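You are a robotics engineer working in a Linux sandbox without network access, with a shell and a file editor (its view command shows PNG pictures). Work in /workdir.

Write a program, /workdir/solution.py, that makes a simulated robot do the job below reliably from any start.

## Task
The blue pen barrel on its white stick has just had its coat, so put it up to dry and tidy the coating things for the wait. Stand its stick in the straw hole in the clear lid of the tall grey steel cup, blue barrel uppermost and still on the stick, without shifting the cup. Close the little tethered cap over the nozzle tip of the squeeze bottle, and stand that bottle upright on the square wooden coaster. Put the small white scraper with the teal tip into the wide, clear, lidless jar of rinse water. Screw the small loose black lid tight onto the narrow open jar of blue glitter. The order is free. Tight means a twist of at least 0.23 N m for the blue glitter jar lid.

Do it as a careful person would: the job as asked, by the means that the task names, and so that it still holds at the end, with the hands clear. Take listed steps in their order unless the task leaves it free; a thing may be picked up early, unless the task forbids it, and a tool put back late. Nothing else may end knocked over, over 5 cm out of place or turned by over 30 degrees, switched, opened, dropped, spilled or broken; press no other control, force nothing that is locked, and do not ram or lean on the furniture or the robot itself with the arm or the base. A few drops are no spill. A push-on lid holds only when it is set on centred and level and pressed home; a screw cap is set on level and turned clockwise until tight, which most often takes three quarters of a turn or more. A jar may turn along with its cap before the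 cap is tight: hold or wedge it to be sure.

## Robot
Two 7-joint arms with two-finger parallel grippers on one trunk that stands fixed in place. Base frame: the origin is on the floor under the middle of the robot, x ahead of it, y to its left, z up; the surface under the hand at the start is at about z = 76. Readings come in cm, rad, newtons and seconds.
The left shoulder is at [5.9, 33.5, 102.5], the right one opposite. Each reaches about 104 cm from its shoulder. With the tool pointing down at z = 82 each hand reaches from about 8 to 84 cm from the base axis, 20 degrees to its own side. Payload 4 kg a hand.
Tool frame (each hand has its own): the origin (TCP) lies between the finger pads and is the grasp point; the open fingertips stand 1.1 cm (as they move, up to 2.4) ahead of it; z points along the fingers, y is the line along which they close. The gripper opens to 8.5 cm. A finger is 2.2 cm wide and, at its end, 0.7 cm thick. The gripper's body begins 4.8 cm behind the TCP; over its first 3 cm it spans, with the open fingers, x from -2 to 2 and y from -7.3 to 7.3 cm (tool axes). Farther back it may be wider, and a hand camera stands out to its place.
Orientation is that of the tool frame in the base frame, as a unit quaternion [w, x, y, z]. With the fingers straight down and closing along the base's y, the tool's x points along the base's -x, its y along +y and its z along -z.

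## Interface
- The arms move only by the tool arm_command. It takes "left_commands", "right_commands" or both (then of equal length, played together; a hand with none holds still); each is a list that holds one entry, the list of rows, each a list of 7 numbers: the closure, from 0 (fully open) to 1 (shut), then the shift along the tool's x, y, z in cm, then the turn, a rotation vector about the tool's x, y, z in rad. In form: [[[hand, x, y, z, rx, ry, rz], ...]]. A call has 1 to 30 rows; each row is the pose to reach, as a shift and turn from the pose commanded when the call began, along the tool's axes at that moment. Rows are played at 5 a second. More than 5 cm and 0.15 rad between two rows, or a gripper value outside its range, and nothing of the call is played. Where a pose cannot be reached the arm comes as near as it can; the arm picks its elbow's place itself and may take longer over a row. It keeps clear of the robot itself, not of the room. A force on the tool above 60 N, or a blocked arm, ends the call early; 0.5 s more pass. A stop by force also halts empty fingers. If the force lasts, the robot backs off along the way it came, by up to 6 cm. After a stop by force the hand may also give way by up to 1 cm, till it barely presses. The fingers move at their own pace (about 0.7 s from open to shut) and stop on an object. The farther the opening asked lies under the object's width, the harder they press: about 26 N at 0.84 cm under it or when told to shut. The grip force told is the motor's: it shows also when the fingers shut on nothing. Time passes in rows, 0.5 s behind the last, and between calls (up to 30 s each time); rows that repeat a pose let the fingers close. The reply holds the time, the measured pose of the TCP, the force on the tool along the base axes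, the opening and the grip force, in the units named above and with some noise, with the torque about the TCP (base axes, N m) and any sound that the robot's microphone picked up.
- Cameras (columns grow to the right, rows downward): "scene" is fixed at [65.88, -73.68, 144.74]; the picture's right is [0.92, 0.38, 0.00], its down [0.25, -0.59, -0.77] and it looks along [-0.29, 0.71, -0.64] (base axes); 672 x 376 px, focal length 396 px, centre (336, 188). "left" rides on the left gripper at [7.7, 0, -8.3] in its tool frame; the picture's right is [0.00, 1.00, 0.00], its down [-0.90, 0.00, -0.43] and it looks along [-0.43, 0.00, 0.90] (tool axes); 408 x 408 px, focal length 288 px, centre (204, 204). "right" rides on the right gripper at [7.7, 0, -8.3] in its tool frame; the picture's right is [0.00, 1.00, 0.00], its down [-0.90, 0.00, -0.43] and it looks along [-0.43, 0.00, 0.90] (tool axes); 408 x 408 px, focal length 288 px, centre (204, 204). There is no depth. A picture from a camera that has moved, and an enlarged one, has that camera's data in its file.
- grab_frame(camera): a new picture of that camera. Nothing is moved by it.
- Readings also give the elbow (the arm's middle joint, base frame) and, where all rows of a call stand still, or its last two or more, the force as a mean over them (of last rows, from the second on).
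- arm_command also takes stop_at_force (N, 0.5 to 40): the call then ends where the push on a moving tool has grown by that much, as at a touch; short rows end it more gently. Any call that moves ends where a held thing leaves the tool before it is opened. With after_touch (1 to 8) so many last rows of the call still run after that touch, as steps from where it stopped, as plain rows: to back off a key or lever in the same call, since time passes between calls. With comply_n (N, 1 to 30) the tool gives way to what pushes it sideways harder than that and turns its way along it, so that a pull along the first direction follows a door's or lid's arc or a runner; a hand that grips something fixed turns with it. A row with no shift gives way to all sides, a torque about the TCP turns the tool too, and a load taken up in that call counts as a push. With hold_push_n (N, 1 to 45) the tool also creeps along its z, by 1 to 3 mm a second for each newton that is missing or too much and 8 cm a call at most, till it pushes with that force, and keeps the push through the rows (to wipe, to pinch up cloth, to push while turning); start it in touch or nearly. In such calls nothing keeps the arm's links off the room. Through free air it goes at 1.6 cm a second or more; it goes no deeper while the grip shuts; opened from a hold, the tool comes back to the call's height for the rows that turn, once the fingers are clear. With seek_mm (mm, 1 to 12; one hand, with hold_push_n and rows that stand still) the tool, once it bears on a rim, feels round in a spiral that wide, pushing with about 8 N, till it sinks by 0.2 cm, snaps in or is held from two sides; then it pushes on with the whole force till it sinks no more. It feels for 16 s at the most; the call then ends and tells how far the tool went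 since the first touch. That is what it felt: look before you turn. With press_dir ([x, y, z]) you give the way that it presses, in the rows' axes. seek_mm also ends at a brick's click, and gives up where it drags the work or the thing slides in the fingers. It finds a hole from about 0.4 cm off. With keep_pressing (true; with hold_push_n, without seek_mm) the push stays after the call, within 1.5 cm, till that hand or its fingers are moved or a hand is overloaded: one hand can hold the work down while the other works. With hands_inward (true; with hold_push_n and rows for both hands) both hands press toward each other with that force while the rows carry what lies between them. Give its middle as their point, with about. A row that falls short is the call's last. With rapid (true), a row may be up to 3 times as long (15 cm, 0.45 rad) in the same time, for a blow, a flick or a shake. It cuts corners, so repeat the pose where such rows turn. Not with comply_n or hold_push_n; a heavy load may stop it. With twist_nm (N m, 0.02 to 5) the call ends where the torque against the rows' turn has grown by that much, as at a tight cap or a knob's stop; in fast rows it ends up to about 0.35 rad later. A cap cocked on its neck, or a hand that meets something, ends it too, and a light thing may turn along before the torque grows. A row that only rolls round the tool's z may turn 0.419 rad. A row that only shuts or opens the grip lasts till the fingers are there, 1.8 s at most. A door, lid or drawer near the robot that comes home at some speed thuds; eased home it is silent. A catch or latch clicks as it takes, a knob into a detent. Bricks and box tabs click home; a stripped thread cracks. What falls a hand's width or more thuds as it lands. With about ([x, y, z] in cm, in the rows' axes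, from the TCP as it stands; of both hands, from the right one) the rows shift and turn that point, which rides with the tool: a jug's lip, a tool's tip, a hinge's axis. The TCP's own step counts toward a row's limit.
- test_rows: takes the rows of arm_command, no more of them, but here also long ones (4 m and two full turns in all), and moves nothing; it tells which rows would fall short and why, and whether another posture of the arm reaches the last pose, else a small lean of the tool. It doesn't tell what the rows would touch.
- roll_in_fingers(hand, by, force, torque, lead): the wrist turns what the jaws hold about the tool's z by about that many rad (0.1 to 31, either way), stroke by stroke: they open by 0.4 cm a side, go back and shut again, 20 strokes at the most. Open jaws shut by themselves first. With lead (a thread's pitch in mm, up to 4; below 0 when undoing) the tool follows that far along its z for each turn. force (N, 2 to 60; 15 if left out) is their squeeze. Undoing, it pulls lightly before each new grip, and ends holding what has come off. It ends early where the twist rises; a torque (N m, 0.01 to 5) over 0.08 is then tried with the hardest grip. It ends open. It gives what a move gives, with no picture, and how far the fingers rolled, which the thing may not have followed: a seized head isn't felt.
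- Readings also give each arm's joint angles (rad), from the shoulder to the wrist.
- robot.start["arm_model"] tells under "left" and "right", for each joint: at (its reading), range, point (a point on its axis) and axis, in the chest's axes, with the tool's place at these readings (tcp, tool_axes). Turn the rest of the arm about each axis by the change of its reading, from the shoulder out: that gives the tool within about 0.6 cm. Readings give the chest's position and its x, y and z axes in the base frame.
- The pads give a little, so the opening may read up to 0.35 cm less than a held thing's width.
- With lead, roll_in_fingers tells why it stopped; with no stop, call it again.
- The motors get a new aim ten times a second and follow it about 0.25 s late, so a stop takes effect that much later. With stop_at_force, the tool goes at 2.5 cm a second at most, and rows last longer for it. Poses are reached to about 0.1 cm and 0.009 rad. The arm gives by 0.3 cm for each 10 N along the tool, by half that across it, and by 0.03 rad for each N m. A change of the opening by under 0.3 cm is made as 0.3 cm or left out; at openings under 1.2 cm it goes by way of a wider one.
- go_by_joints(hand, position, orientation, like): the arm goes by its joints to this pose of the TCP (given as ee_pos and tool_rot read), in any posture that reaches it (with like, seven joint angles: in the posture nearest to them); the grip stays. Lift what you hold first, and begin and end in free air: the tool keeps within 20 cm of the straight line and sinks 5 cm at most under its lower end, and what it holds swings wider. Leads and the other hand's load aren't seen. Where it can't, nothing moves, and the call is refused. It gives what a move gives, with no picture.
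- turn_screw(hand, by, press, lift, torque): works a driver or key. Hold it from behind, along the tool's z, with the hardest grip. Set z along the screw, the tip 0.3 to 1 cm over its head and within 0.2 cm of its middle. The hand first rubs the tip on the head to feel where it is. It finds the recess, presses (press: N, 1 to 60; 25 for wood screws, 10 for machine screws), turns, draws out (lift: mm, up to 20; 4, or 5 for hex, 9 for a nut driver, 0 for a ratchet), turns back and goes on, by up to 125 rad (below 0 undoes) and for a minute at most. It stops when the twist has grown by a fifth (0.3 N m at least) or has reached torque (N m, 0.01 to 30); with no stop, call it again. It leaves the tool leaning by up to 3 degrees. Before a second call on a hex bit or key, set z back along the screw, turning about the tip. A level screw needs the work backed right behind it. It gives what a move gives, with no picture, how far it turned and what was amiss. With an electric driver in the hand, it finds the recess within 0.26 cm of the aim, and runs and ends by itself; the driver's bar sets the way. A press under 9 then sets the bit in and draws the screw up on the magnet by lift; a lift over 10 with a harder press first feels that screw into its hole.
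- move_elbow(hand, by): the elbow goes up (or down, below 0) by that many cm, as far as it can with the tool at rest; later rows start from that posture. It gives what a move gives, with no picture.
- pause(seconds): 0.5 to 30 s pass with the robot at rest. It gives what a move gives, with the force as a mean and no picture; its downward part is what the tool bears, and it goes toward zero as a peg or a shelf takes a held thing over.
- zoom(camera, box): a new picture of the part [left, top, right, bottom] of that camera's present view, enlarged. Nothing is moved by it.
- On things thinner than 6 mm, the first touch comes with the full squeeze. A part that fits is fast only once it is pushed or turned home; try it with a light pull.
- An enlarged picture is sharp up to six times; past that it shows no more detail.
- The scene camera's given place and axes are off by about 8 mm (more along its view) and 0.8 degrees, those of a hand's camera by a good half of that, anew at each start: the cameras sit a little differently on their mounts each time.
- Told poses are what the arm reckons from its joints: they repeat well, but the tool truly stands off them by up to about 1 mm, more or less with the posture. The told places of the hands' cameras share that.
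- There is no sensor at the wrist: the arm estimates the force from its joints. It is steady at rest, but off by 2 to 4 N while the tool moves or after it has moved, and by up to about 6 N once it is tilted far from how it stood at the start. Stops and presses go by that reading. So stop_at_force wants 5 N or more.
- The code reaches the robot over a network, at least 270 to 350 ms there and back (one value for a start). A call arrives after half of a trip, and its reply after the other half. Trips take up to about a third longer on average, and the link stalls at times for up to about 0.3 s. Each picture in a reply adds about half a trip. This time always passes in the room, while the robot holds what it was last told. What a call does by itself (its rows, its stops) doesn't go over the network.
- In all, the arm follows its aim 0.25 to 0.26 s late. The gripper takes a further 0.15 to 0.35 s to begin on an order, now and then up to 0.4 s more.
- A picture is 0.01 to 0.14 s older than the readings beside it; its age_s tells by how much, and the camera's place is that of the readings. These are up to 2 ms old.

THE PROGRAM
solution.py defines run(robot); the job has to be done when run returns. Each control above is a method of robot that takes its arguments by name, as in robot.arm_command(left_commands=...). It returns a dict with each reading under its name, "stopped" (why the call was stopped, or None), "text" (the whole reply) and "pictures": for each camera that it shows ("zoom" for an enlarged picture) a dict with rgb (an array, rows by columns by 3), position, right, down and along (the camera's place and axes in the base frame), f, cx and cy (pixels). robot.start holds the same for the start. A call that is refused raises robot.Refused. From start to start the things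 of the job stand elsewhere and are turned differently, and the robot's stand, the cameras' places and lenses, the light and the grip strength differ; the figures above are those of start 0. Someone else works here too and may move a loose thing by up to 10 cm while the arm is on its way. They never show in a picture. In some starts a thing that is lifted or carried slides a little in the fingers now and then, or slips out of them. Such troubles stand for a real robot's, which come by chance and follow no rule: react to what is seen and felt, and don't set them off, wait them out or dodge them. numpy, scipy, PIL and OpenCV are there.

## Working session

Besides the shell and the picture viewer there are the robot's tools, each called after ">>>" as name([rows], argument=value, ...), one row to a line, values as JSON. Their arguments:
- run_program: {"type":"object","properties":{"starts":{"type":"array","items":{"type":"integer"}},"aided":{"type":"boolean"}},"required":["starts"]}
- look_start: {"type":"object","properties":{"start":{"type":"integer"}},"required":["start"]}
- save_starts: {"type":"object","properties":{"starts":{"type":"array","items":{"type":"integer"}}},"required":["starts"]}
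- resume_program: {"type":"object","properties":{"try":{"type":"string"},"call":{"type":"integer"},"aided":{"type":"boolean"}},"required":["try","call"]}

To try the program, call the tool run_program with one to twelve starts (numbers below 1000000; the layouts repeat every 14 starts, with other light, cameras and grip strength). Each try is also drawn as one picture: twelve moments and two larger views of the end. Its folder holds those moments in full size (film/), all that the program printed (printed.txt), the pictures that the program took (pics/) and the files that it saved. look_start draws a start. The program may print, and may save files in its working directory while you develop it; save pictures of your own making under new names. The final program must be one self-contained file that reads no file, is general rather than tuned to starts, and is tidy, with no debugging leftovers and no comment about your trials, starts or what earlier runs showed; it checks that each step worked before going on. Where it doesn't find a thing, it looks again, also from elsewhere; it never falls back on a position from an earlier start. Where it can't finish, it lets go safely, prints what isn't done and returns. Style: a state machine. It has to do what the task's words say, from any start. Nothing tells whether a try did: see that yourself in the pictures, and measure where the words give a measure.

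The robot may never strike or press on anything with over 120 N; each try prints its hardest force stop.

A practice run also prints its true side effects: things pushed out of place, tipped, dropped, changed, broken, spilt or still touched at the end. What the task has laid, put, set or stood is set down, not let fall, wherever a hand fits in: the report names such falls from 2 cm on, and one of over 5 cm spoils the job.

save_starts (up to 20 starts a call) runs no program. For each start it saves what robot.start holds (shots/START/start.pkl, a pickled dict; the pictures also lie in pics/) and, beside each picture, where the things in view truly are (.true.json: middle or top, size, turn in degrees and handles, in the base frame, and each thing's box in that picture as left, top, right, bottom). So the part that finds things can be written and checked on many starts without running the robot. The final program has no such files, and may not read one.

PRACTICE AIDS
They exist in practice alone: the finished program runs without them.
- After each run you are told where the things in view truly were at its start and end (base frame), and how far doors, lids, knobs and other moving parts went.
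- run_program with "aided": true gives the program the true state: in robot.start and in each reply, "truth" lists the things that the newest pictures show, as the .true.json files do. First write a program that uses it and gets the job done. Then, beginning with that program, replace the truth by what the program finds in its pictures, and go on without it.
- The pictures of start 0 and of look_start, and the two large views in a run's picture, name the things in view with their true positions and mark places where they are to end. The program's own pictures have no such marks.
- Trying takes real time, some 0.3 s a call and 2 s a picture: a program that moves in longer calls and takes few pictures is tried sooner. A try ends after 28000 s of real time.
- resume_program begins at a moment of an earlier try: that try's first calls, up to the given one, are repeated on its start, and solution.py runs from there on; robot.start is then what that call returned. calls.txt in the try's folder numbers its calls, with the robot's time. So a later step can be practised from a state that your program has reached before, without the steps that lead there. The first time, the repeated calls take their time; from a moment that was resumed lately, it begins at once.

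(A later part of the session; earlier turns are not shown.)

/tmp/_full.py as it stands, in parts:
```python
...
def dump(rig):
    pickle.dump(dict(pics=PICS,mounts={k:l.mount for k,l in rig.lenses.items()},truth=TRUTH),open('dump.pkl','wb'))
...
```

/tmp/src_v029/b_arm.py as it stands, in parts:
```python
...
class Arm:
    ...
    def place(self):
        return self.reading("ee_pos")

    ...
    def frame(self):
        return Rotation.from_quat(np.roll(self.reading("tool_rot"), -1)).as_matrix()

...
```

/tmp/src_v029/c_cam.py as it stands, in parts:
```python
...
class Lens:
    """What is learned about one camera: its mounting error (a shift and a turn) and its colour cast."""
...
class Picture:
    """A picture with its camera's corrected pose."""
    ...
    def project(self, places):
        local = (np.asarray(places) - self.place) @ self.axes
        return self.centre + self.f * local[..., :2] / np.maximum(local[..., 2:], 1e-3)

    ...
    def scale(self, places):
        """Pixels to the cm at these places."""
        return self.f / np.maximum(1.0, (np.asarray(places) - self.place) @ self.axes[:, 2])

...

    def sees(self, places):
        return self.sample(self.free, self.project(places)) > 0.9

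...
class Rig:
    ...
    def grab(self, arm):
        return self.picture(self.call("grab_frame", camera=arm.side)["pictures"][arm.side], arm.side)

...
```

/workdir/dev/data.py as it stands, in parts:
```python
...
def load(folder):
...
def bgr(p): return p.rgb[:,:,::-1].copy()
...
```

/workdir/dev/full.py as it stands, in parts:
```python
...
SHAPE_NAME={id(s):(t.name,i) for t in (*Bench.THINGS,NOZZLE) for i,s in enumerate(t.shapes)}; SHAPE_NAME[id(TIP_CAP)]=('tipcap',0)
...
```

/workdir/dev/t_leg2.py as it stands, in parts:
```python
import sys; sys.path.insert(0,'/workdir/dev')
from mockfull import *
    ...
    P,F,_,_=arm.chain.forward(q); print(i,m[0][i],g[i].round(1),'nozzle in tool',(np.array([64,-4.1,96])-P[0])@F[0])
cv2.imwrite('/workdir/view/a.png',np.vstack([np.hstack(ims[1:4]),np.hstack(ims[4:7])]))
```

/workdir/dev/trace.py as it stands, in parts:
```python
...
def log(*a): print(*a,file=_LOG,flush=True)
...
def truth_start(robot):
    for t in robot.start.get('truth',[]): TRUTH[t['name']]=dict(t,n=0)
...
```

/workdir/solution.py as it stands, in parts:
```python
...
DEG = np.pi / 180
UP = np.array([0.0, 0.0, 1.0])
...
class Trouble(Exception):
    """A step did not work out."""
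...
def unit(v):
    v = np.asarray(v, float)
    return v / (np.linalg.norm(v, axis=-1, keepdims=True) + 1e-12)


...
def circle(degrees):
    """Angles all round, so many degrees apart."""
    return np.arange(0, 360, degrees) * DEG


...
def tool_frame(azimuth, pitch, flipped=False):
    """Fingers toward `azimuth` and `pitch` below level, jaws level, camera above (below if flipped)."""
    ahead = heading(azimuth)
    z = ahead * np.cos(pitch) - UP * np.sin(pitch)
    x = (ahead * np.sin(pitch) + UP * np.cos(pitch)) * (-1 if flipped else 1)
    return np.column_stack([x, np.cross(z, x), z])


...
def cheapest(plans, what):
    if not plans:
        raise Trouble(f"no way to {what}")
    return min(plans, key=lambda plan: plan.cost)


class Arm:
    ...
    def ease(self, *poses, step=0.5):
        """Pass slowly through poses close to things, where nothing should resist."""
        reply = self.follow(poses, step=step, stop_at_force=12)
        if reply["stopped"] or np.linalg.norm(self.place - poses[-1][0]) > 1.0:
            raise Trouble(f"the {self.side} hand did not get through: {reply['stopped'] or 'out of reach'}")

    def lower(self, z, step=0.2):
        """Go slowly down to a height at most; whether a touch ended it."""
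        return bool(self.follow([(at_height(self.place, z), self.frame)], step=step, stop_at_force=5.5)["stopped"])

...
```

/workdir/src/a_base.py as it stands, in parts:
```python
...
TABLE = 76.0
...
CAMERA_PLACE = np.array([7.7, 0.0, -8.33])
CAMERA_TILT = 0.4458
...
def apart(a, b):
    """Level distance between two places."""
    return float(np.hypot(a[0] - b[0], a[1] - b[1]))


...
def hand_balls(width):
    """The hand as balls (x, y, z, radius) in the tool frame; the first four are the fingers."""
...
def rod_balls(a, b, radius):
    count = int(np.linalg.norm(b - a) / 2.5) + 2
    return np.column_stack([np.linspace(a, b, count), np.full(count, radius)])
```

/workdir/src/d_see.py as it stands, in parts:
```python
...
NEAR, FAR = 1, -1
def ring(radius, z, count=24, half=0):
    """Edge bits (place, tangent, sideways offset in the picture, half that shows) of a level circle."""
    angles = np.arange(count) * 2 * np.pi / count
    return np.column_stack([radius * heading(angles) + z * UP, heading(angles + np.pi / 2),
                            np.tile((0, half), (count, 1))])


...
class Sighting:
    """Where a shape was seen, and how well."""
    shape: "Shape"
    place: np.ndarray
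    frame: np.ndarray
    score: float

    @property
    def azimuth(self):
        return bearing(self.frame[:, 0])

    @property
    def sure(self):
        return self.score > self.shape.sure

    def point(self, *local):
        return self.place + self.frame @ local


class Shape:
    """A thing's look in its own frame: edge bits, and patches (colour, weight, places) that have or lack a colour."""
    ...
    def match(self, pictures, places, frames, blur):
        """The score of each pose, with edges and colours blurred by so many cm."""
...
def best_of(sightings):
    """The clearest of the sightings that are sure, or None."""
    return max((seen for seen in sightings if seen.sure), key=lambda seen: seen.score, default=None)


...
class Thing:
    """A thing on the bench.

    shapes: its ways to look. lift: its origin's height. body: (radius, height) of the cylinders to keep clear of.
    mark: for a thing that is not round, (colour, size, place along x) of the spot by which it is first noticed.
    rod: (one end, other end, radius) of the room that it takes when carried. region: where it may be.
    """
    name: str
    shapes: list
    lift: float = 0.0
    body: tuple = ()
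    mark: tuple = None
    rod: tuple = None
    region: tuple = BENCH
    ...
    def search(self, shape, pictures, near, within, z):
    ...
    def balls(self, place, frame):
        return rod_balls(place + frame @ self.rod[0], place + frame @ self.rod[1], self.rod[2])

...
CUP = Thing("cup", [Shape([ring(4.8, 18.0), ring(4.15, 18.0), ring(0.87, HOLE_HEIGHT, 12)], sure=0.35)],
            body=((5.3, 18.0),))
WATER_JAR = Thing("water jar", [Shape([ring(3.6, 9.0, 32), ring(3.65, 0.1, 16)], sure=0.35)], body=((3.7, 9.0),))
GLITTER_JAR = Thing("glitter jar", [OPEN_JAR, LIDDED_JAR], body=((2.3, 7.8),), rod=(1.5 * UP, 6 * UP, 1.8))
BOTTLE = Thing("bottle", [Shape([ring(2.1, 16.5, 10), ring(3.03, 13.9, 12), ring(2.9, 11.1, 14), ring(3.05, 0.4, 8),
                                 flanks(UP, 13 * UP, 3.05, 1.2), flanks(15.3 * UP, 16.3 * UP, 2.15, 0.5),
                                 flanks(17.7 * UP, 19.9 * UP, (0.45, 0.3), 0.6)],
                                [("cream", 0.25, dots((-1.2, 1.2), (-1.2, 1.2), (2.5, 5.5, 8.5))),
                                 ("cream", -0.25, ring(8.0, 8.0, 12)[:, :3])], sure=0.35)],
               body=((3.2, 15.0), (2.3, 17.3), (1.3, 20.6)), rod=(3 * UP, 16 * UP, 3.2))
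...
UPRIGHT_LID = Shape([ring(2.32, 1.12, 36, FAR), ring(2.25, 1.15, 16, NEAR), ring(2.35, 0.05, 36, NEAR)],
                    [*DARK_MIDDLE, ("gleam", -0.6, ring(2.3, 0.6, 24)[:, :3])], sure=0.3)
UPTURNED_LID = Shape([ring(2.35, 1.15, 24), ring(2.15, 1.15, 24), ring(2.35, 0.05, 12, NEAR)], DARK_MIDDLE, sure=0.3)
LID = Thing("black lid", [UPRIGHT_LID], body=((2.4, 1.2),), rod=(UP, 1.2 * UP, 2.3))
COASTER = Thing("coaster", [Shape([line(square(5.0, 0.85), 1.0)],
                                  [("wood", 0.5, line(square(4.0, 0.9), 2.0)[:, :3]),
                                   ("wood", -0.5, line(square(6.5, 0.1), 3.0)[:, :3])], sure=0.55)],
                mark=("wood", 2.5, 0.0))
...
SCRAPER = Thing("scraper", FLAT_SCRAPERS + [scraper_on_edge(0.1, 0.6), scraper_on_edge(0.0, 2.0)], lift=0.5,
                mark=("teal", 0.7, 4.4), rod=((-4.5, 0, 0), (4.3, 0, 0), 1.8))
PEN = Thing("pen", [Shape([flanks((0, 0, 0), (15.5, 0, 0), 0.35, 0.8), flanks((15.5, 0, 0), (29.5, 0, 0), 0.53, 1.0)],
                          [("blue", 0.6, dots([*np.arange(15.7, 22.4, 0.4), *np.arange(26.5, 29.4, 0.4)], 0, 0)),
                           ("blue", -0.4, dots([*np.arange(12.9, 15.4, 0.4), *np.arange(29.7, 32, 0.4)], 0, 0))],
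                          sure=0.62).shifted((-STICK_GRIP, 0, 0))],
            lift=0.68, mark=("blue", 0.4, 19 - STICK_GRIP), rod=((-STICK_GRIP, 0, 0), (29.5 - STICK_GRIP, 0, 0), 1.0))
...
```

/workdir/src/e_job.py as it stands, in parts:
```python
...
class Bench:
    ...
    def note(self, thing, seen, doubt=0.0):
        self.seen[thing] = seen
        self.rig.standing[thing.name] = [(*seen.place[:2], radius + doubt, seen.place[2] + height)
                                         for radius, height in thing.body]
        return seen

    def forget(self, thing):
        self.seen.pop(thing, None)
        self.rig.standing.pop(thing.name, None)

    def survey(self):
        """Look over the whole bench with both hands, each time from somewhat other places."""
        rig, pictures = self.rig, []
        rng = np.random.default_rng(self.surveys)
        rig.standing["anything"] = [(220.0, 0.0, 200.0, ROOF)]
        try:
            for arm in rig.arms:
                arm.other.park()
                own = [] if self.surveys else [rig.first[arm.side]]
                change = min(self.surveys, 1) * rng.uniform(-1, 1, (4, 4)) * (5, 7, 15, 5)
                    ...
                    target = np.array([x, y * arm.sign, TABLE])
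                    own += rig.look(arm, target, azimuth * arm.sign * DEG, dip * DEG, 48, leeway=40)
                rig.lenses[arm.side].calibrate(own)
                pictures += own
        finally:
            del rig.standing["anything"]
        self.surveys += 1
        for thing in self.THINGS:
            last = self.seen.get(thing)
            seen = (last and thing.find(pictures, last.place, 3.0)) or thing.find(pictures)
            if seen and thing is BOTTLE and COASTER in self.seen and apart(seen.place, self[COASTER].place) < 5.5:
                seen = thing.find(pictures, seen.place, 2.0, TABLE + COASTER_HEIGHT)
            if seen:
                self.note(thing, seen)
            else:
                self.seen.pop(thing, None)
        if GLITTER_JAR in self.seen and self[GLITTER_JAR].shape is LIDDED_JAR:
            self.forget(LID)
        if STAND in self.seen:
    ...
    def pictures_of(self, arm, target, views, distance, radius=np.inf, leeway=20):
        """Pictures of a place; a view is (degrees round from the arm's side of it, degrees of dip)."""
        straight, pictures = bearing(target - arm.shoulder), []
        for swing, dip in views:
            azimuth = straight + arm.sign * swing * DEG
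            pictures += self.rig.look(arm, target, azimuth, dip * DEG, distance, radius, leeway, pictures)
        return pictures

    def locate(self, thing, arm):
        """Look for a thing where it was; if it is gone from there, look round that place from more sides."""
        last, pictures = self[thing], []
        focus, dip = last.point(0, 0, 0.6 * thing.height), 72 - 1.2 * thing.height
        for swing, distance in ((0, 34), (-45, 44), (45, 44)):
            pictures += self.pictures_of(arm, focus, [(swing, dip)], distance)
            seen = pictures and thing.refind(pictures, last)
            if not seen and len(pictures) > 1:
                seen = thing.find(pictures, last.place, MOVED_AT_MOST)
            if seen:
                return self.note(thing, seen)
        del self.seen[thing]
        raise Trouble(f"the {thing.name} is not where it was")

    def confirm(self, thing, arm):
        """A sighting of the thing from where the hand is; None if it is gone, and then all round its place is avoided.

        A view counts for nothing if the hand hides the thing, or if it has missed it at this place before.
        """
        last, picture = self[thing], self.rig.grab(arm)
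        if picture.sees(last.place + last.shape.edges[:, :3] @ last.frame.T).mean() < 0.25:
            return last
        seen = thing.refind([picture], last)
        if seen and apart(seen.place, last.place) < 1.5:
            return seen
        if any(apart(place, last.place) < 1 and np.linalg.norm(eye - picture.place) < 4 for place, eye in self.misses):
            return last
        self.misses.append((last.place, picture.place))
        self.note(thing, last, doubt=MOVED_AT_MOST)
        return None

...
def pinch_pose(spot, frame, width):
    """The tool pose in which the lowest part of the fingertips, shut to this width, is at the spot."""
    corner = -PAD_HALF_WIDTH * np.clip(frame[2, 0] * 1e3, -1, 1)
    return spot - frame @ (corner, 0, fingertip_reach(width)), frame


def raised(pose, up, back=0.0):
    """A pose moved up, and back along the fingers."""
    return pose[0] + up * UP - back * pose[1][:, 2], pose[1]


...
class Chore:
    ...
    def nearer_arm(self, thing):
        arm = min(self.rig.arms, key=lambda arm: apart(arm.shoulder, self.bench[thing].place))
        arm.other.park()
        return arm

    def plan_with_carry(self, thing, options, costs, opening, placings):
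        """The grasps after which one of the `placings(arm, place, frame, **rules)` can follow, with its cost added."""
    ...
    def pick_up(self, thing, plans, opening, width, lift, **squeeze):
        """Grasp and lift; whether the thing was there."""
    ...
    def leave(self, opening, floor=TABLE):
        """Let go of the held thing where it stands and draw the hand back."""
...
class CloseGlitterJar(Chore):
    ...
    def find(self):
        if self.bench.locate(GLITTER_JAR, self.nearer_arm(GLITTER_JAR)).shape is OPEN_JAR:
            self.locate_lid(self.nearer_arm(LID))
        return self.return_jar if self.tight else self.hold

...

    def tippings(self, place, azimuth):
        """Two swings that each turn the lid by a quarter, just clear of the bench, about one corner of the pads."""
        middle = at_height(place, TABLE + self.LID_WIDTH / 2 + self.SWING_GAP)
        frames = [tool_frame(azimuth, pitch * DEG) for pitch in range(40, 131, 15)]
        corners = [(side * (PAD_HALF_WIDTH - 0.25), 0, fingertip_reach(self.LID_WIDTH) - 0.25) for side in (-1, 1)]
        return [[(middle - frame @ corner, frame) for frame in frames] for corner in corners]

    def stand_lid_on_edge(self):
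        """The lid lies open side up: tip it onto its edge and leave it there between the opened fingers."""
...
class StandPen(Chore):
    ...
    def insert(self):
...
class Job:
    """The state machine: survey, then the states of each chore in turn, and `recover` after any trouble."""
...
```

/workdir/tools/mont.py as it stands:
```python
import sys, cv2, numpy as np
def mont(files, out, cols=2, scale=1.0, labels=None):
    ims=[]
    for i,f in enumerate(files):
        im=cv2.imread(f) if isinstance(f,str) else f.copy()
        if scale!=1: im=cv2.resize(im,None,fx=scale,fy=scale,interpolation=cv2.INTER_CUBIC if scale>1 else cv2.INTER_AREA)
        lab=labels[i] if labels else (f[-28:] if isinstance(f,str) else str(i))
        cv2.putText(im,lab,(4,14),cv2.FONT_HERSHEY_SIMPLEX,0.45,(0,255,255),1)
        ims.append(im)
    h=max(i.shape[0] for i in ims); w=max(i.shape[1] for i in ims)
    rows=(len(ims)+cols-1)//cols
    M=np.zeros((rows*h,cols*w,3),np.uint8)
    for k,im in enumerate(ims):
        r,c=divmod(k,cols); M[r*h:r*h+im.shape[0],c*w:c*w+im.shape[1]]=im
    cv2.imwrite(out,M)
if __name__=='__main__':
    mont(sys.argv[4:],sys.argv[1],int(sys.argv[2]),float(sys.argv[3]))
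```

>>> run_program(starts=[75,3], aided=true)

```text
start 75: the program ran to its end; ended at 284 s after 101 calls; force stops 0; side effects: none; picture: runs/030_start75/film.png
truly, at the start (base frame, cm): bottle tip cap middle [65.1, -5.4, 94.4], turned to 72.0 degrees (shut 0.0, open 100.0); squeeze bottle middle [63.6, -7.7, 84.2], turned -110.0 degrees; wooden coaster middle [63.9, 12.1, 76.5], turned -21.0 degrees; silicone scraper middle [42.2, 10.3, 76.5], turned 78.0 degrees; rinse water jar middle [28.2, 42.2, 80.5], turned -27.0 degrees; blue glitter jar middle [30.2, -6.2, 79.7], turned -164.0 degrees; pen stick middle [55.0, -28.2, 76.7], turned 127.0 degrees; clear cup lid middle [43.0, -9.6, 93.2], turned -90.0 degrees; crumpled paper scrap middle [44.3, -12.9, 88.7], turned -26.0 degrees; crumpled paper scrap middle [41.8, -13.0, 88.6], turned -119.0 degrees; crumpled paper scrap middle [39.9, -11.0, 89.0], turned -7.0 degrees; crumpled paper scrap middle [40.2, -8.9, 89.0], turned -51.0 degrees; crumpled paper scrap middle [41.8, -7.4, 89.1], turned 116.0 degrees; crumpled paper scrap middle [44.3, -7.1, 88.7], turned -142.0 degrees; crumpled paper scrap middle [43.1, -13.2, 87.3], turned 100.0 degrees; crumpled paper scrap middle [40.5, -12.0, 87.6], turned -124.0 degrees
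truly, at the end (base frame, cm): squeeze bottle middle [63.6, -7.7, 84.2], turned -110.0 degrees; wooden coaster middle [63.9, 12.1, 76.5], turned -21.0 degrees; silicone scraper middle [42.2, 10.3, 76.5], turned 78.0 degrees; rinse water jar middle [28.2, 42.2, 80.5], turned -27.0 degrees; blue glitter jar middle [30.2, -6.2, 79.7], turned -164.0 degrees; pen stick middle [55.0, -28.2, 76.7], turned 127.0 degrees; blue glitter jar lid middle [44.2, 20.0, 76.6], turned -87.0 degrees; tile coaster middle [54.5, 28.5, 76.4], turned -86.0 degrees; clear cup lid middle [43.0, -9.6, 93.2], turned -90.0 degrees; tumbler middle [57.0, -56.9, 85.8], turned -83.0 degrees; left turner arm middle [55.2, -42.1, 85.8], turned to 0.0 degrees (shut 0.0, open 360.0); steel drying cup middle [43.0, -10.0, 84.6], turned -90.0 degrees; medicine cup middle [65.5, 24.0, 78.0], turned -60.0 degrees; right turner arm middle [64.9, -55.9, 85.8], turned to -0.0 degrees (shut 0.0, open 360.0); nozzle cap middle [63.6, -7.7, 93.5], turned -110.0 degrees
truly, parts that move: bottle tip cap turns from 0 (shut) to 100 (open) degrees: 72 at the start, 72 to 72 on the way, 72 at the end; left turner arm turns from 0 (shut) to 360 (open) degrees: 0 at the start, 0 to 0 on the way, 0 at the end; right turner arm turns from 0 (shut) to 360 (open) degrees: -0 at the start, -0 to -0 on the way, -0 at the end

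start 3: the program ran to its end; ended at 279 s after 100 calls; force stops 0; side effects: none; picture: runs/030_start3/film.png
truly, at the start (base frame, cm): bottle tip cap middle [67.6, -11.7, 94.4], turned to 72.0 degrees (shut 0.0, open 100.0); squeeze bottle middle [69.8, -10.1, 84.2], turned 49.0 degrees; wooden coaster middle [66.1, 9.1, 76.5], turned 97.0 degrees; silicone scraper middle [31.3, 8.0, 76.5], turned 26.0 degrees; rinse water jar middle [22.7, 31.3, 80.5], turned 179.0 degrees; blue glitter jar middle [34.3, -9.8, 79.7], turned -91.0 degrees; pen stick middle [55.0, -28.2, 76.7], turned 127.0 degrees; drying cup straw hole top [43.0, -10.0, 83.9], turned -90.0 degrees; clear cup lid middle [43.0, -9.6, 93.2], turned -90.0 degrees; crumpled paper scrap middle [41.8, -13.0, 88.6], turned -119.0 degrees; crumpled paper scrap middle [44.3, -12.9, 88.7], turned -26.0 degrees; crumpled paper scrap middle [39.9, -11.0, 89.0], turned -7.0 degrees; crumpled paper scrap middle [40.2, -8.9, 89.0], turned -51.0 degrees; crumpled paper scrap middle [41.8, -7.4, 89.1], turned 116.0 degrees; crumpled paper scrap middle [45.2, -12.3, 87.2], turned 175.0 degrees; crumpled paper scrap middle [44.3, -7.1, 88.7], turned -142.0 degrees
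truly, at the end (base frame, cm): bottle tip cap middle [67.6, -11.7, 94.4], turned to 72.0 degrees (shut 0.0, open 100.0); squeeze bottle middle [69.8, -10.1, 84.2], turned 49.0 degrees; wooden coaster middle [66.1, 9.1, 76.5], turned 97.0 degrees; silicone scraper middle [31.3, 8.0, 76.5], turned 26.0 degrees; rinse water jar middle [22.7, 31.3, 80.5], turned 179.0 degrees; blue glitter jar middle [34.3, -9.8, 79.7], turned -91.0 degrees; pen stick middle [55.0, -28.2, 76.7], turned 127.0 degrees; blue glitter jar lid middle [44.3, 20.1, 76.6], turned -104.0 degrees; tile coaster middle [54.5, 28.5, 76.4], turned -86.0 degrees; clear cup lid middle [43.0, -9.6, 93.2], turned -90.0 degrees; tumbler middle [57.0, -56.9, 85.8], turned -83.0 degrees; left turner arm middle [55.2, -42.1, 85.8], turned to 0.0 degrees (shut 0.0, open 360.0); steel drying cup middle [43.0, -10.0, 84.6], turned -90.0 degrees; medicine cup middle [65.5, 24.0, 78.0], turned -60.0 degrees; right turner arm middle [64.9, -55.9, 85.8], turned to -0.0 degrees (shut 0.0, open 360.0)
truly, parts that move: bottle tip cap turns from 0 (shut) to 100 (open) degrees: 72 at the start, 72 to 72 on the way, 72 at the end; left turner arm turns from 0 (shut) to 360 (open) degrees: 0 at the start, 0 to 0 on the way, 0 at the end; right turner arm turns from 0 (shut) to 360 (open) degrees: -0 at the start, -0 to -0 on the way, -0 at the end; heat gun button slides from 0 (shut) to 2 (open) mm: -0 at the start, -0 to -0 on the way, -0 at the end
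```

```bash
cd /workdir; for s in 75 3; do cat runs/030_start$s/printed.txt; grep -E "^== Close|jar lid|fit black|fit \?|TROUB|stopped" runs/030_start$s/trace.txt | cut -c1-170; done | head -70
```

```text
   fit black lid0 pics=10 0.54 at [44.19 19.85 76.  ] err=[ 0.19 -0.15] 3.0s
   fit black lid0 pics=[11] 0.68 at [44.21 19.82 76.  ] err=[ 0.21 -0.18] 0.1s
   fit black lid0 pics=[11] 0.68 at [44.21 19.82 76.  ] err=[ 0.21 -0.18] 0.1s
== CloseGlitterJar.stand_lid_on_edge cpu=21
   fit black lid0 pics=[16] 0.61 at [44.2  20.02 76.  ] err=[0.2  0.02] 0.1s
   fit black lid0 pics=[16] 0.61 at [44.21 20.02 76.  ] err=[0.21 0.02] 0.1s
   fit black lid0 pics=[17] 0.47 at [44.15 19.99 76.  ] err=[ 0.15 -0.01] 0.1s
   fit black lid0 pics=[17] 0.47 at [44.14 20.   76.  ] err=[ 0.14 -0.  ] 0.2s
   ~~ r jar lid:[44.1, 19.9, 78.9] y-90.0 t0
   ~~ r jar lid:[44.2, 20.0, 79.1] y-30.0 t90
   ~~ r jar lid:[44.2, 20.0, 78.4] y-30.0 t90
== CloseGlitterJar.lay_lid_over cpu=22
   ~~ r jar lid:[44.1, 19.9, 78.9] y29.0 t179
   ~~ r jar lid:[44.1, 19.9, 76.6] y29.0 t179
   fit black lid0 pics=8 0.48 at [44.09 19.89 76.  ] err=[-0.01 -0.01] 0.5s
== CloseGlitterJar.stand_lid_on_edge cpu=34
   fit ?0 pics=[30] 0.63 at [44.26 19.94 76.  ] 0.1s
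   fit ?0 pics=[30] 0.63 at [44.25 19.93 76.  ] 0.1s
   fit ?0 pics=[31] 0.64 at [44.23 19.93 76.  ] 0.1s
   fit ?0 pics=[31] 0.64 at [44.24 19.93 76.  ] 0.1s
   ~~ r jar lid:[44.2, 19.9, 78.9] y29.0 t180
   ~~ r jar lid:[44.3, 20.0, 79.0] y-30.0 t90
   ~~ r jar lid:[44.2, 20.0, 78.3] y-29.0 t90
== CloseGlitterJar.lay_lid_over cpu=35
   ~~ r jar lid:[44.2, 20.0, 78.7] y-87.0 t1
[97 t=273.2] arm l p=[44.49 20.4  78.81] F=[-2.9  1.   2.6] T=[-0.18 -0.47  0.29] w=4.63 gf=39.9 {'stop_at_force': 5.5} ['stopped in row 12 (left hand): the force on the 
   ~~ r jar lid:[44.2, 20.0, 76.7] y-87.0 t1
   fit black lid0 pics=[32] 0.68 at [44.38 19.78 76.  ] err=[ 0.18 -0.22] 0.1s
   fit black lid0 pics=[32] 0.68 at [44.37 19.78 76.  ] err=[ 0.17 -0.22] 0.1s
   fit black lid0 pics=10 0.48 at [44.16 19.85 76.  ] err=[ 0.16 -0.15] 2.4s
   fit black lid0 pics=[11] 0.66 at [44.11 19.86 76.  ] err=[ 0.11 -0.14] 0.1s
   fit black lid0 pics=[11] 0.66 at [44.12 19.86 76.  ] err=[ 0.12 -0.14] 0.1s
== CloseGlitterJar.stand_lid_on_edge cpu=20
   fit black lid0 pics=[16] 0.60 at [44.12 20.05 76.  ] err=[0.12 0.05] 0.1s
   fit black lid0 pics=[16] 0.60 at [44.13 20.05 76.  ] err=[0.13 0.05] 0.1s
   fit black lid0 pics=[17] 0.43 at [44.09 20.07 76.  ] err=[0.09 0.07] 0.1s
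   fit black lid0 pics=[17] 0.43 at [44.09 20.08 76.  ] err=[0.09 0.08] 0.1s
   ~~ r jar lid:[44.1, 20.0, 78.9] y-90.0 t0
   ~~ r jar lid:[44.2, 20.1, 78.9] y-31.0 t90
   ~~ r jar lid:[44.2, 20.1, 78.3] y-31.0 t90
== CloseGlitterJar.lay_lid_over cpu=21
   ~~ r jar lid:[44.1, 20.1, 78.7] y29.0 t180
[47 t=128.4] arm l p=[44.39 20.53 78.77] F=[ 0.9 -0.6 -0.5] T=[-0.17  0.24 -0.09] w=4.6 gf=36.6 {'stop_at_force': 5.5} ['stopped in row 12 (left hand): the force on the t
   ~~ r jar lid:[44.1, 20.1, 76.6] y29.0 t180
   fit black lid0 pics=8 0.32 at [44.05 20.12 76.  ] err=[-0.05  0.02] 0.6s
== CloseGlitterJar.stand_lid_on_edge cpu=32
   fit ?0 pics=[30] 0.61 at [44.21 20.19 76.  ] 0.1s
   fit ?0 pics=[30] 0.61 at [44.21 20.19 76.  ] 0.1s
   fit ?0 pics=[31] 0.58 at [44.16 20.15 76.  ] 0.1s
   fit ?0 pics=[31] 0.58 at [44.16 20.15 76.  ] 0.1s
   ~~ r jar lid:[44.1, 20.1, 78.8] y29.0 t180
   ~~ r jar lid:[44.2, 20.2, 78.9] y-46.0 t90
   ~~ r jar lid:[44.2, 20.2, 78.4] y-46.0 t90
== CloseGlitterJar.lay_lid_over cpu=33
   ~~ r jar lid:[44.2, 20.2, 78.8] y-104.0 t0
   ~~ r jar lid:[44.2, 20.1, 76.6] y-104.0 t0
   fit black lid0 pics=[32] 0.69 at [44.39 19.98 76.  ] err=[ 0.09 -0.12] 0.1s
   fit black lid0 pics=[32] 0.69 at [44.39 19.97 76.  ] err=[ 0.09 -0.13] 0.1s
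```

```bash
cd /workdir; cat > dev/t_flip_view.py <<'E'
import sys; sys.path.insert(0,'/workdir/dev')
from data import *
rows=[]
for f in sys.argv[1:]:
    P,d=load(f); ims=[]
    for i,p in enumerate(P):
        if not p.tag.endswith(('.near','.zoom')): continue
        c=np.array(p.truth['blue glitter jar lid']['centre'])
        im=np.clip((bgr(p)/255.)**.6*380-60,0,255).astype(np.uint8); u=p.project(c); h=3.6*p.scale(c); k=180/(2*h)
        im=cv2.warpAffine(im,np.array([[k,0,90-k*u[0]],[0,k,90-k*u[1]]]),(180,180),flags=cv2.INTER_CUBIC); cv2.putText(im,f'{i} {p.tag}',(2,12),0,.4,(0,255,255),1); ims.append(im)
    while len(ims)<8: ims.append(np.zeros((180,180,3),np.uint8))
    rows.append(np.hstack(ims[:8]))
cv2.imwrite('/workdir/view/a.png',np.vstack(rows))
E
python3 dev/t_flip_view.py 030_start75 030_start3
```

```text
(no output)
```

View /workdir/view/a.png

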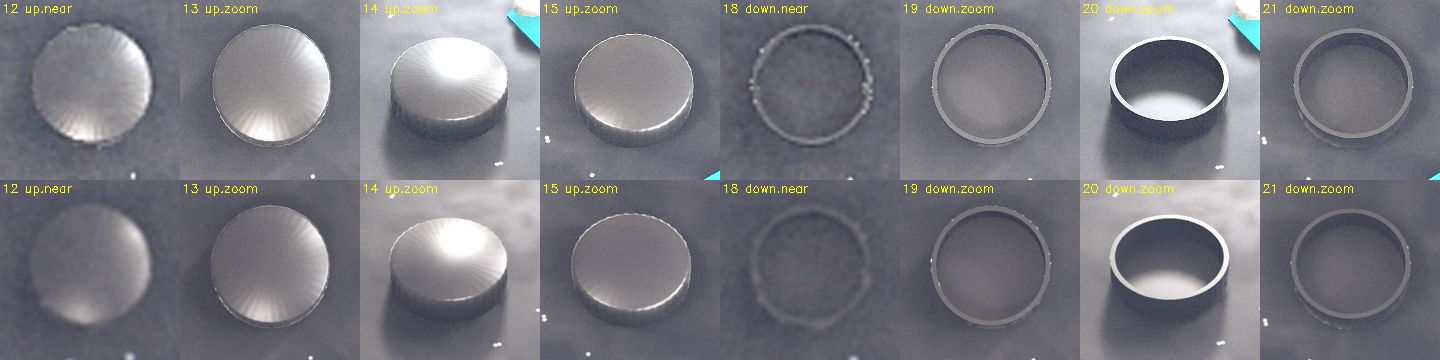

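```bash
cd /workdir; cat > dev/t_lid2.py <<'E'
import sys,json,os; sys.path.insert(0,'/workdir/dev')
from data import *
def raw(folder,names,cal):
    m=load(cal)[1]['mounts']; out=[]
    for n in names:
        f=glob.glob(f'/workdir/runs/{folder}/pics/{n:03d}_*.json')[0]; d=json.load(open(f)); d['rgb']=cv2.imread(f[:-5]+'.png')[:,:,::-1]
        c=f[:-5].split('_')[-1]; L=Lens(c,cv2.imread(f'/workdir/runs/{folder}/pics/000_{c}.png')[:,:,::-1]); L.mount=m[c]
        s,co=np.sin(CAMERA_TILT),np.cos(CAMERA_TILT); A=np.column_stack([d['right'],d['down'],d['along']])
        R=A@np.array([[0,-co,-s],[1,0,0],[0,-s,co]]).T; p=np.array(d['position'])-R@CAMERA_PLACE
        h=hand_balls(8.5); out.append(Picture(d,L,np.column_stack([p+h[:,:3]@R.T,h[:,3]])))
    return out
def down_sets():
    for names in ([111,115,117,119,123,127,129,131],[144,146,148,150,155,157,161,163],[324,326,328,330,333,336,338,340],[348,352,354,356,359,361,363,365],[375,377,379,381,384,387,391,393]):
        yield f'75.{names[0]}',raw('029_start75',names,'030_start75'),np.array([44.6,-2.5,76])
    for f in sorted(glob.glob('/workdir/runs/03*/dump.pkl')):
        f=f.split('/')[-2]; P,d=load(f); k=[i for i,p in enumerate(P) if p.tag=='down.zoom']
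        if not k: continue
        Q=[p for p in P[k[-1]:] if p.tag in('down.survey','Job.survey')][:8]
        if Q: yield f,Q,np.array(Q[-1].truth['blue glitter jar lid']['centre'])
def up_sets(pat):
    for f in sorted(glob.glob(f'/workdir/runs/{pat}/dump.pkl')):
        f=f.split('/')[-2]; P,d=load(f); Q=[p for p in P[:11] if p.camera!='scene']
        t=Q[-1].truth.get('blue glitter jar lid'); yield f,Q,np.array(t['centre'] if t else [44,20,76])
if __name__=='__main__':
    for sets in (down_sets(),up_sets('016*')):
        for n,Q,c in sets:
            o=n
            for sh in (UPRIGHT_LID,UPTURNED_LID):
                a=LID.search(sh,Q,c,1.0,TABLE); b=LID.search(sh,Q,None,0,TABLE)
                o+=f' | here {a.score:.2f} any {b.score:.2f} {"=" if apart(b.place,c)<1 else b.place[:2].round()}'
            print(o)
E
python3 dev/t_lid2.py
```

```text
75.111 | here 0.30 any 0.30 = | here 0.37 any 0.37 =
75.144 | here 0.33 any 0.33 = | here 0.40 any 0.43 [73. 29.]
75.324 | here 0.14 any 0.28 [72. 29.] | here 0.23 any 0.54 [72. 29.]
75.348 | here 0.12 any 0.22 [78. 41.] | here 0.23 any 0.24 [84.  9.]
75.375 | here 0.27 any 0.27 = | here 0.36 any 0.35 =
030_start3 | here 0.32 any 0.32 = | here 0.37 any 0.37 =
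030_start75 | here 0.48 any 0.48 = | here 0.55 any 0.55 =
016_start43 | here 0.50 any 0.50 = | here 0.51 any 0.51 =
016_start44 | here 0.07 any 0.54 [49. 25.] | here 0.07 any 0.55 [49. 25.]
016_start45 | here 0.52 any 0.52 = | here 0.52 any 0.52 =
016_start46 | here 0.57 any 0.57 = | here 0.56 any 0.56 =
016_start47 | here 0.50 any 0.50 = | here 0.53 any 0.53 =
016_start48 | here 0.07 any 0.47 [49. 20.] | here 0.06 any 0.48 [49. 20.]
016_start49 | here 0.54 any 0.54 = | here 0.54 any 0.54 =
016_start50 | here 0.57 any 0.57 = | here 0.56 any 0.56 =
016_start51 | here 0.45 any 0.45 = | here 0.45 any 0.45 =
016_start52 | here 0.04 any 0.44 [44. 15.] | here 0.03 any 0.45 [44. 15.]
016_start53 | here 0.03 any 0.55 [44. 25.] | here 0.04 any 0.55 [44. 25.]
016_start54 | here 0.47 any 0.47 = | here 0.46 any 0.46 =
```

```bash
cd /workdir; cat > dev/t_lid3.py <<'E'
import sys; sys.path.insert(0,'/workdir/dev')
from t_lid2 import *
cup=rod_balls(np.array([43,-10,80.]),np.array([43,-10,91.]),4.5)
for n,Q,c in down_sets():
    Q=[Picture(p.data,p.lens,np.vstack([p.robot_balls,cup])) for p in Q]; o=n
    for sh in (UPRIGHT_LID,UPTURNED_LID):
        a=LID.search(sh,Q,c,1.0,TABLE); b=LID.search(sh,Q,None,0,TABLE)
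        o+=f' | here {a.score:.2f} any {b.score:.2f} {"=" if apart(b.place,c)<1 else b.place[:2].round()}'
    print(o)
for f in ('030_start75','030_start3'):
    P,d=load(f)
    for i,p in enumerate(P):
        if p.tag.endswith(('.zoom','.near')):
            c=np.array(p.truth['blue glitter jar lid']['centre']); a,b=(LID.search(sh,[p],c,0.8,TABLE) for sh in (UPRIGHT_LID,UPTURNED_LID))
            print(i,p.tag,f'{a.score:.2f} {b.score:.2f}',np.array([Shape([ring(r,1.15,36,FAR)]).match([p],a.place[None],a.frame[None],0.01)[0] for r in (2.0,2.05,2.1,2.15,2.2,2.25,2.3,2.35)]))
E
python3 dev/t_lid3.py
```

```text
75.111 | here 0.45 any 0.45 = | here 0.52 any 0.52 =
75.144 | here 0.43 any 0.43 = | here 0.50 any 0.50 =
75.324 | here 0.39 any 0.39 = | here 0.44 any 0.54 [73. 29.]
75.348 | here 0.44 any 0.44 = | here 0.52 any 0.52 =
75.375 | here 0.40 any 0.40 = | here 0.47 any 0.47 =
030_start3 | here 0.32 any 0.32 = | here 0.37 any 0.37 =
030_start75 | here 0.48 any 0.48 = | here 0.55 any 0.55 =
12 up.near 0.70 0.65 [0.33 0.45 0.56 0.65 0.73 0.77 0.78 0.76]
13 up.zoom 0.66 0.39 [-0.01 -0.03 -0.05  0.04  0.22  0.37  0.73  0.68]
14 up.zoom 0.53 0.28 [ 0.01 -0.05 -0.06 -0.01  0.05  0.36  0.72  0.73]
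15 up.zoom 0.62 0.41 [-0.05 -0.01  0.    0.    0.08  0.42  0.64  0.75]
18 down.near 0.54 0.65 [0.49 0.53 0.58 0.62 0.64 0.65 0.64 0.59]
19 down.zoom 0.56 0.75 [0.24 0.54 0.6  0.38 0.28 0.41 0.45 0.3 ]
20 down.zoom 0.46 0.63 [0.04 0.13 0.23 0.27 0.4  0.66 0.67 0.42]
21 down.zoom 0.52 0.74 [0.09 0.33 0.73 0.67 0.21 0.36 0.68 0.52]
12 up.near 0.67 0.60 [0.24 0.36 0.46 0.57 0.65 0.72 0.74 0.75]
13 up.zoom 0.61 0.36 [ 0.04  0.   -0.02  0.07  0.23  0.31  0.66  0.7 ]
14 up.zoom 0.47 0.31 [ 0.01 -0.02 -0.   -0.02  0.03  0.31  0.65  0.66]
15 up.zoom 0.57 0.39 [0.04 0.04 0.03 0.01 0.09 0.39 0.59 0.66]
18 down.near 0.53 0.56 [0.44 0.51 0.57 0.62 0.65 0.65 0.63 0.59]
19 down.zoom 0.57 0.67 [0.28 0.58 0.63 0.41 0.31 0.46 0.46 0.28]
20 down.zoom 0.47 0.61 [0.02 0.1  0.21 0.29 0.43 0.66 0.69 0.5 ]
21 down.zoom 0.52 0.72 [0.13 0.47 0.71 0.57 0.27 0.44 0.62 0.46]
```

```bash
cd /workdir; python3 - <<'E'
p='src/c_cam.py'; s=open(p).read()
a=s.index('    @property\n    def free(self):'); b=s.index('    def sees(self, places):')
s=s[:a]+'''    def beside(self, balls):
        """0 where one of the balls is in view, else 1."""
        rows, columns = self.grey.shape
        rays = unit(self.rays(np.stack(np.meshgrid(np.arange(1, columns, 3), np.arange(1, rows, 3)), -1)))
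        offsets = balls[:, :3] - self.place
        distance, radii = np.linalg.norm(offsets, axis=1), balls[:, 3] + 0.3
        outside = distance > radii + 1.5
        hidden = (rays @ offsets[outside].T > np.sqrt(distance[outside] ** 2 - radii[outside] ** 2)).any(-1)
        return cv2.resize((~hidden).astype(np.float32), (columns, rows))

    @property
    def free(self):
        """0 where the robot, or what was given to `hide`, is in the way; else 1."""
        if "free" not in self.cache:
            self.cache["free"] = self.beside(self.robot_balls)
        return self.cache["free"]

    def hide(self, balls):
        self.cache["free"] = np.minimum(self.free, self.beside(balls))

'''+s[b:]
open(p,'w').write(s)
p='src/d_see.py'; s=open(p).read()
s=s.replace("            body=((5.3, 18.0),))","            body=((5.3, 18.0),), rod=(4 * UP, 15 * UP, 4.5))")
s=s.replace("of the room that it takes when carried. region","of the room that it takes. region")
s=s.replace("ring(2.15, 1.15, 24)","ring(2.13, 1.15, 24)")
open(p,'w').write(s)
p='src/e_job.py'; s=open(p).read()
s=s.replace('''            last = self.seen.get(thing)
            seen = (last''','''            last = self.seen.get(thing)
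            self.screen(pictures, thing)
            seen = (last''')
s=s.replace('''    def survey(self):
        """Look over''','''    def screen(self, pictures, thing):
        """A loose, flat thing may lie unseen behind the cup or the bottle: those parts of pictures don't count."""
        for picture, tall in product(pictures, (CUP, BOTTLE)):
            if thing in (LID, SCRAPER, PEN) and tall in self.seen:
                picture.hide(tall.balls(self[tall].place, self[tall].frame))

    def survey(self):
        """Look over''')
s=s.replace('''[(swing, dip)], distance)
            seen = pictures and''','''[(swing, dip)], distance)
            self.screen(pictures, thing)
            seen = pictures and''')
s=s.replace('''self.rig.grab(arm)
        if picture.sees(''','''self.rig.grab(arm)
        self.screen([picture], thing)
        if picture.sees(''')
s=s.replace("A view counts for nothing if the hand hides the thing,","A view counts for nothing if the thing is hidden in it,")
a=s.index('            self.locate_lid(self.nearer_arm(LID))'); b=s.index('    def tippings(')
s=s[:a]+'''            if self.locate_lid(self.nearer_arm(LID)).shape is UPTURNED_LID:
                return self.stand_lid_on_edge
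        return self.return_jar if self.tight else self.hold

    def locate_lid(self, arm):
        """Black on black, the lid is faint; enlarged it has to show clearly, and it shows which way up it lies."""
        place = self.bench.locate(LID, arm).place
        pictures = self.bench.pictures_of(arm, place, [(0, 60)], 32, 5, leeway=60)
        self.bench.screen(pictures, LID)
        seen = best_of(LID.search(shape, pictures, place, 0.9, TABLE) for shape in (UPRIGHT_LID, UPTURNED_LID))
        if not seen:
            self.bench.forget(LID)
            raise Trouble("what looked like the lid is something else")
        return self.bench.note(LID, seen)

'''+s[b:]
open(p,'w').write(s)
E
cat > dev/flip.py <<'E'

# ---- dev: turn the lid over, put it somewhere, then let the job close the jar
SHAPE_NAME[id(UPTURNED_LID)]=('black lid',1)
SPOTS=[(44.6,-2.5),(56,2),(36,30),(50,-3),(38,-19),(26,12),(52,12),(36,2)]
def run(robot):
    truth_start(robot)
    job=Job(robot); c=job.chores[1]; b=job.bench
    k=int(robot.start['pictures']['left']['rgb'].sum())%len(SPOTS)
    try:
        job.survey(); c.locate_lid(c.nearer_arm(LID))
        for _ in range(4):
            n=c.stand_lid_on_edge()
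            if n==c.lay_lid_over: n(); break
            c.locate_lid(c.nearer_arm(LID))
        b[LID].shape=UPTURNED_LID
        spot=b[LID].point(0,0,.25); grasps=[pinch_pose(spot,tool_frame(a,p*DEG),4.7) for a,p in product(circle(20),(50,70))]
        goals=[np.array([*SPOTS[(k+i)%len(SPOTS)],TABLE]) for i in range(len(SPOTS))]
        goals=[g for g in goals if all(apart(g,b[t].place)>r for t,r in((SCRAPER,8),(COASTER,9),(GLITTER_JAR,6)))][:3]
        glides=partial(c.glides,LID,goals,(0,),3.0)
        plans=c.plan_with_carry(LID,[[raised(p,4,back=6),p] for p in grasps],0.0,6.5,glides)
        if c.pick_up(LID,plans,6.5,4.7,lift=3.0):
            arm=c.arm; arm.ease(*cheapest(glides(arm,arm.held.place,arm.held.frame,margin=0.0),'x').poses[1:-1]); arm.lower(arm.held.taken_at[2]); c.leave(6.5)
        print('lid put at',b[LID].place); b.forget(LID); log('######')
        job.chores=[c]; job.chore=c; job.run()
    except Trouble as e: print('TROUBLE',e)
    except Exception: log(traceback.format_exc()); raise
    finally: dump(job.rig)
E
cat src/*.py dev/trace.py dev/full.py dev/flip.py > solution.py; python3 -c "import solution"; rm -f trace.txt
```

```text
(no output)
```

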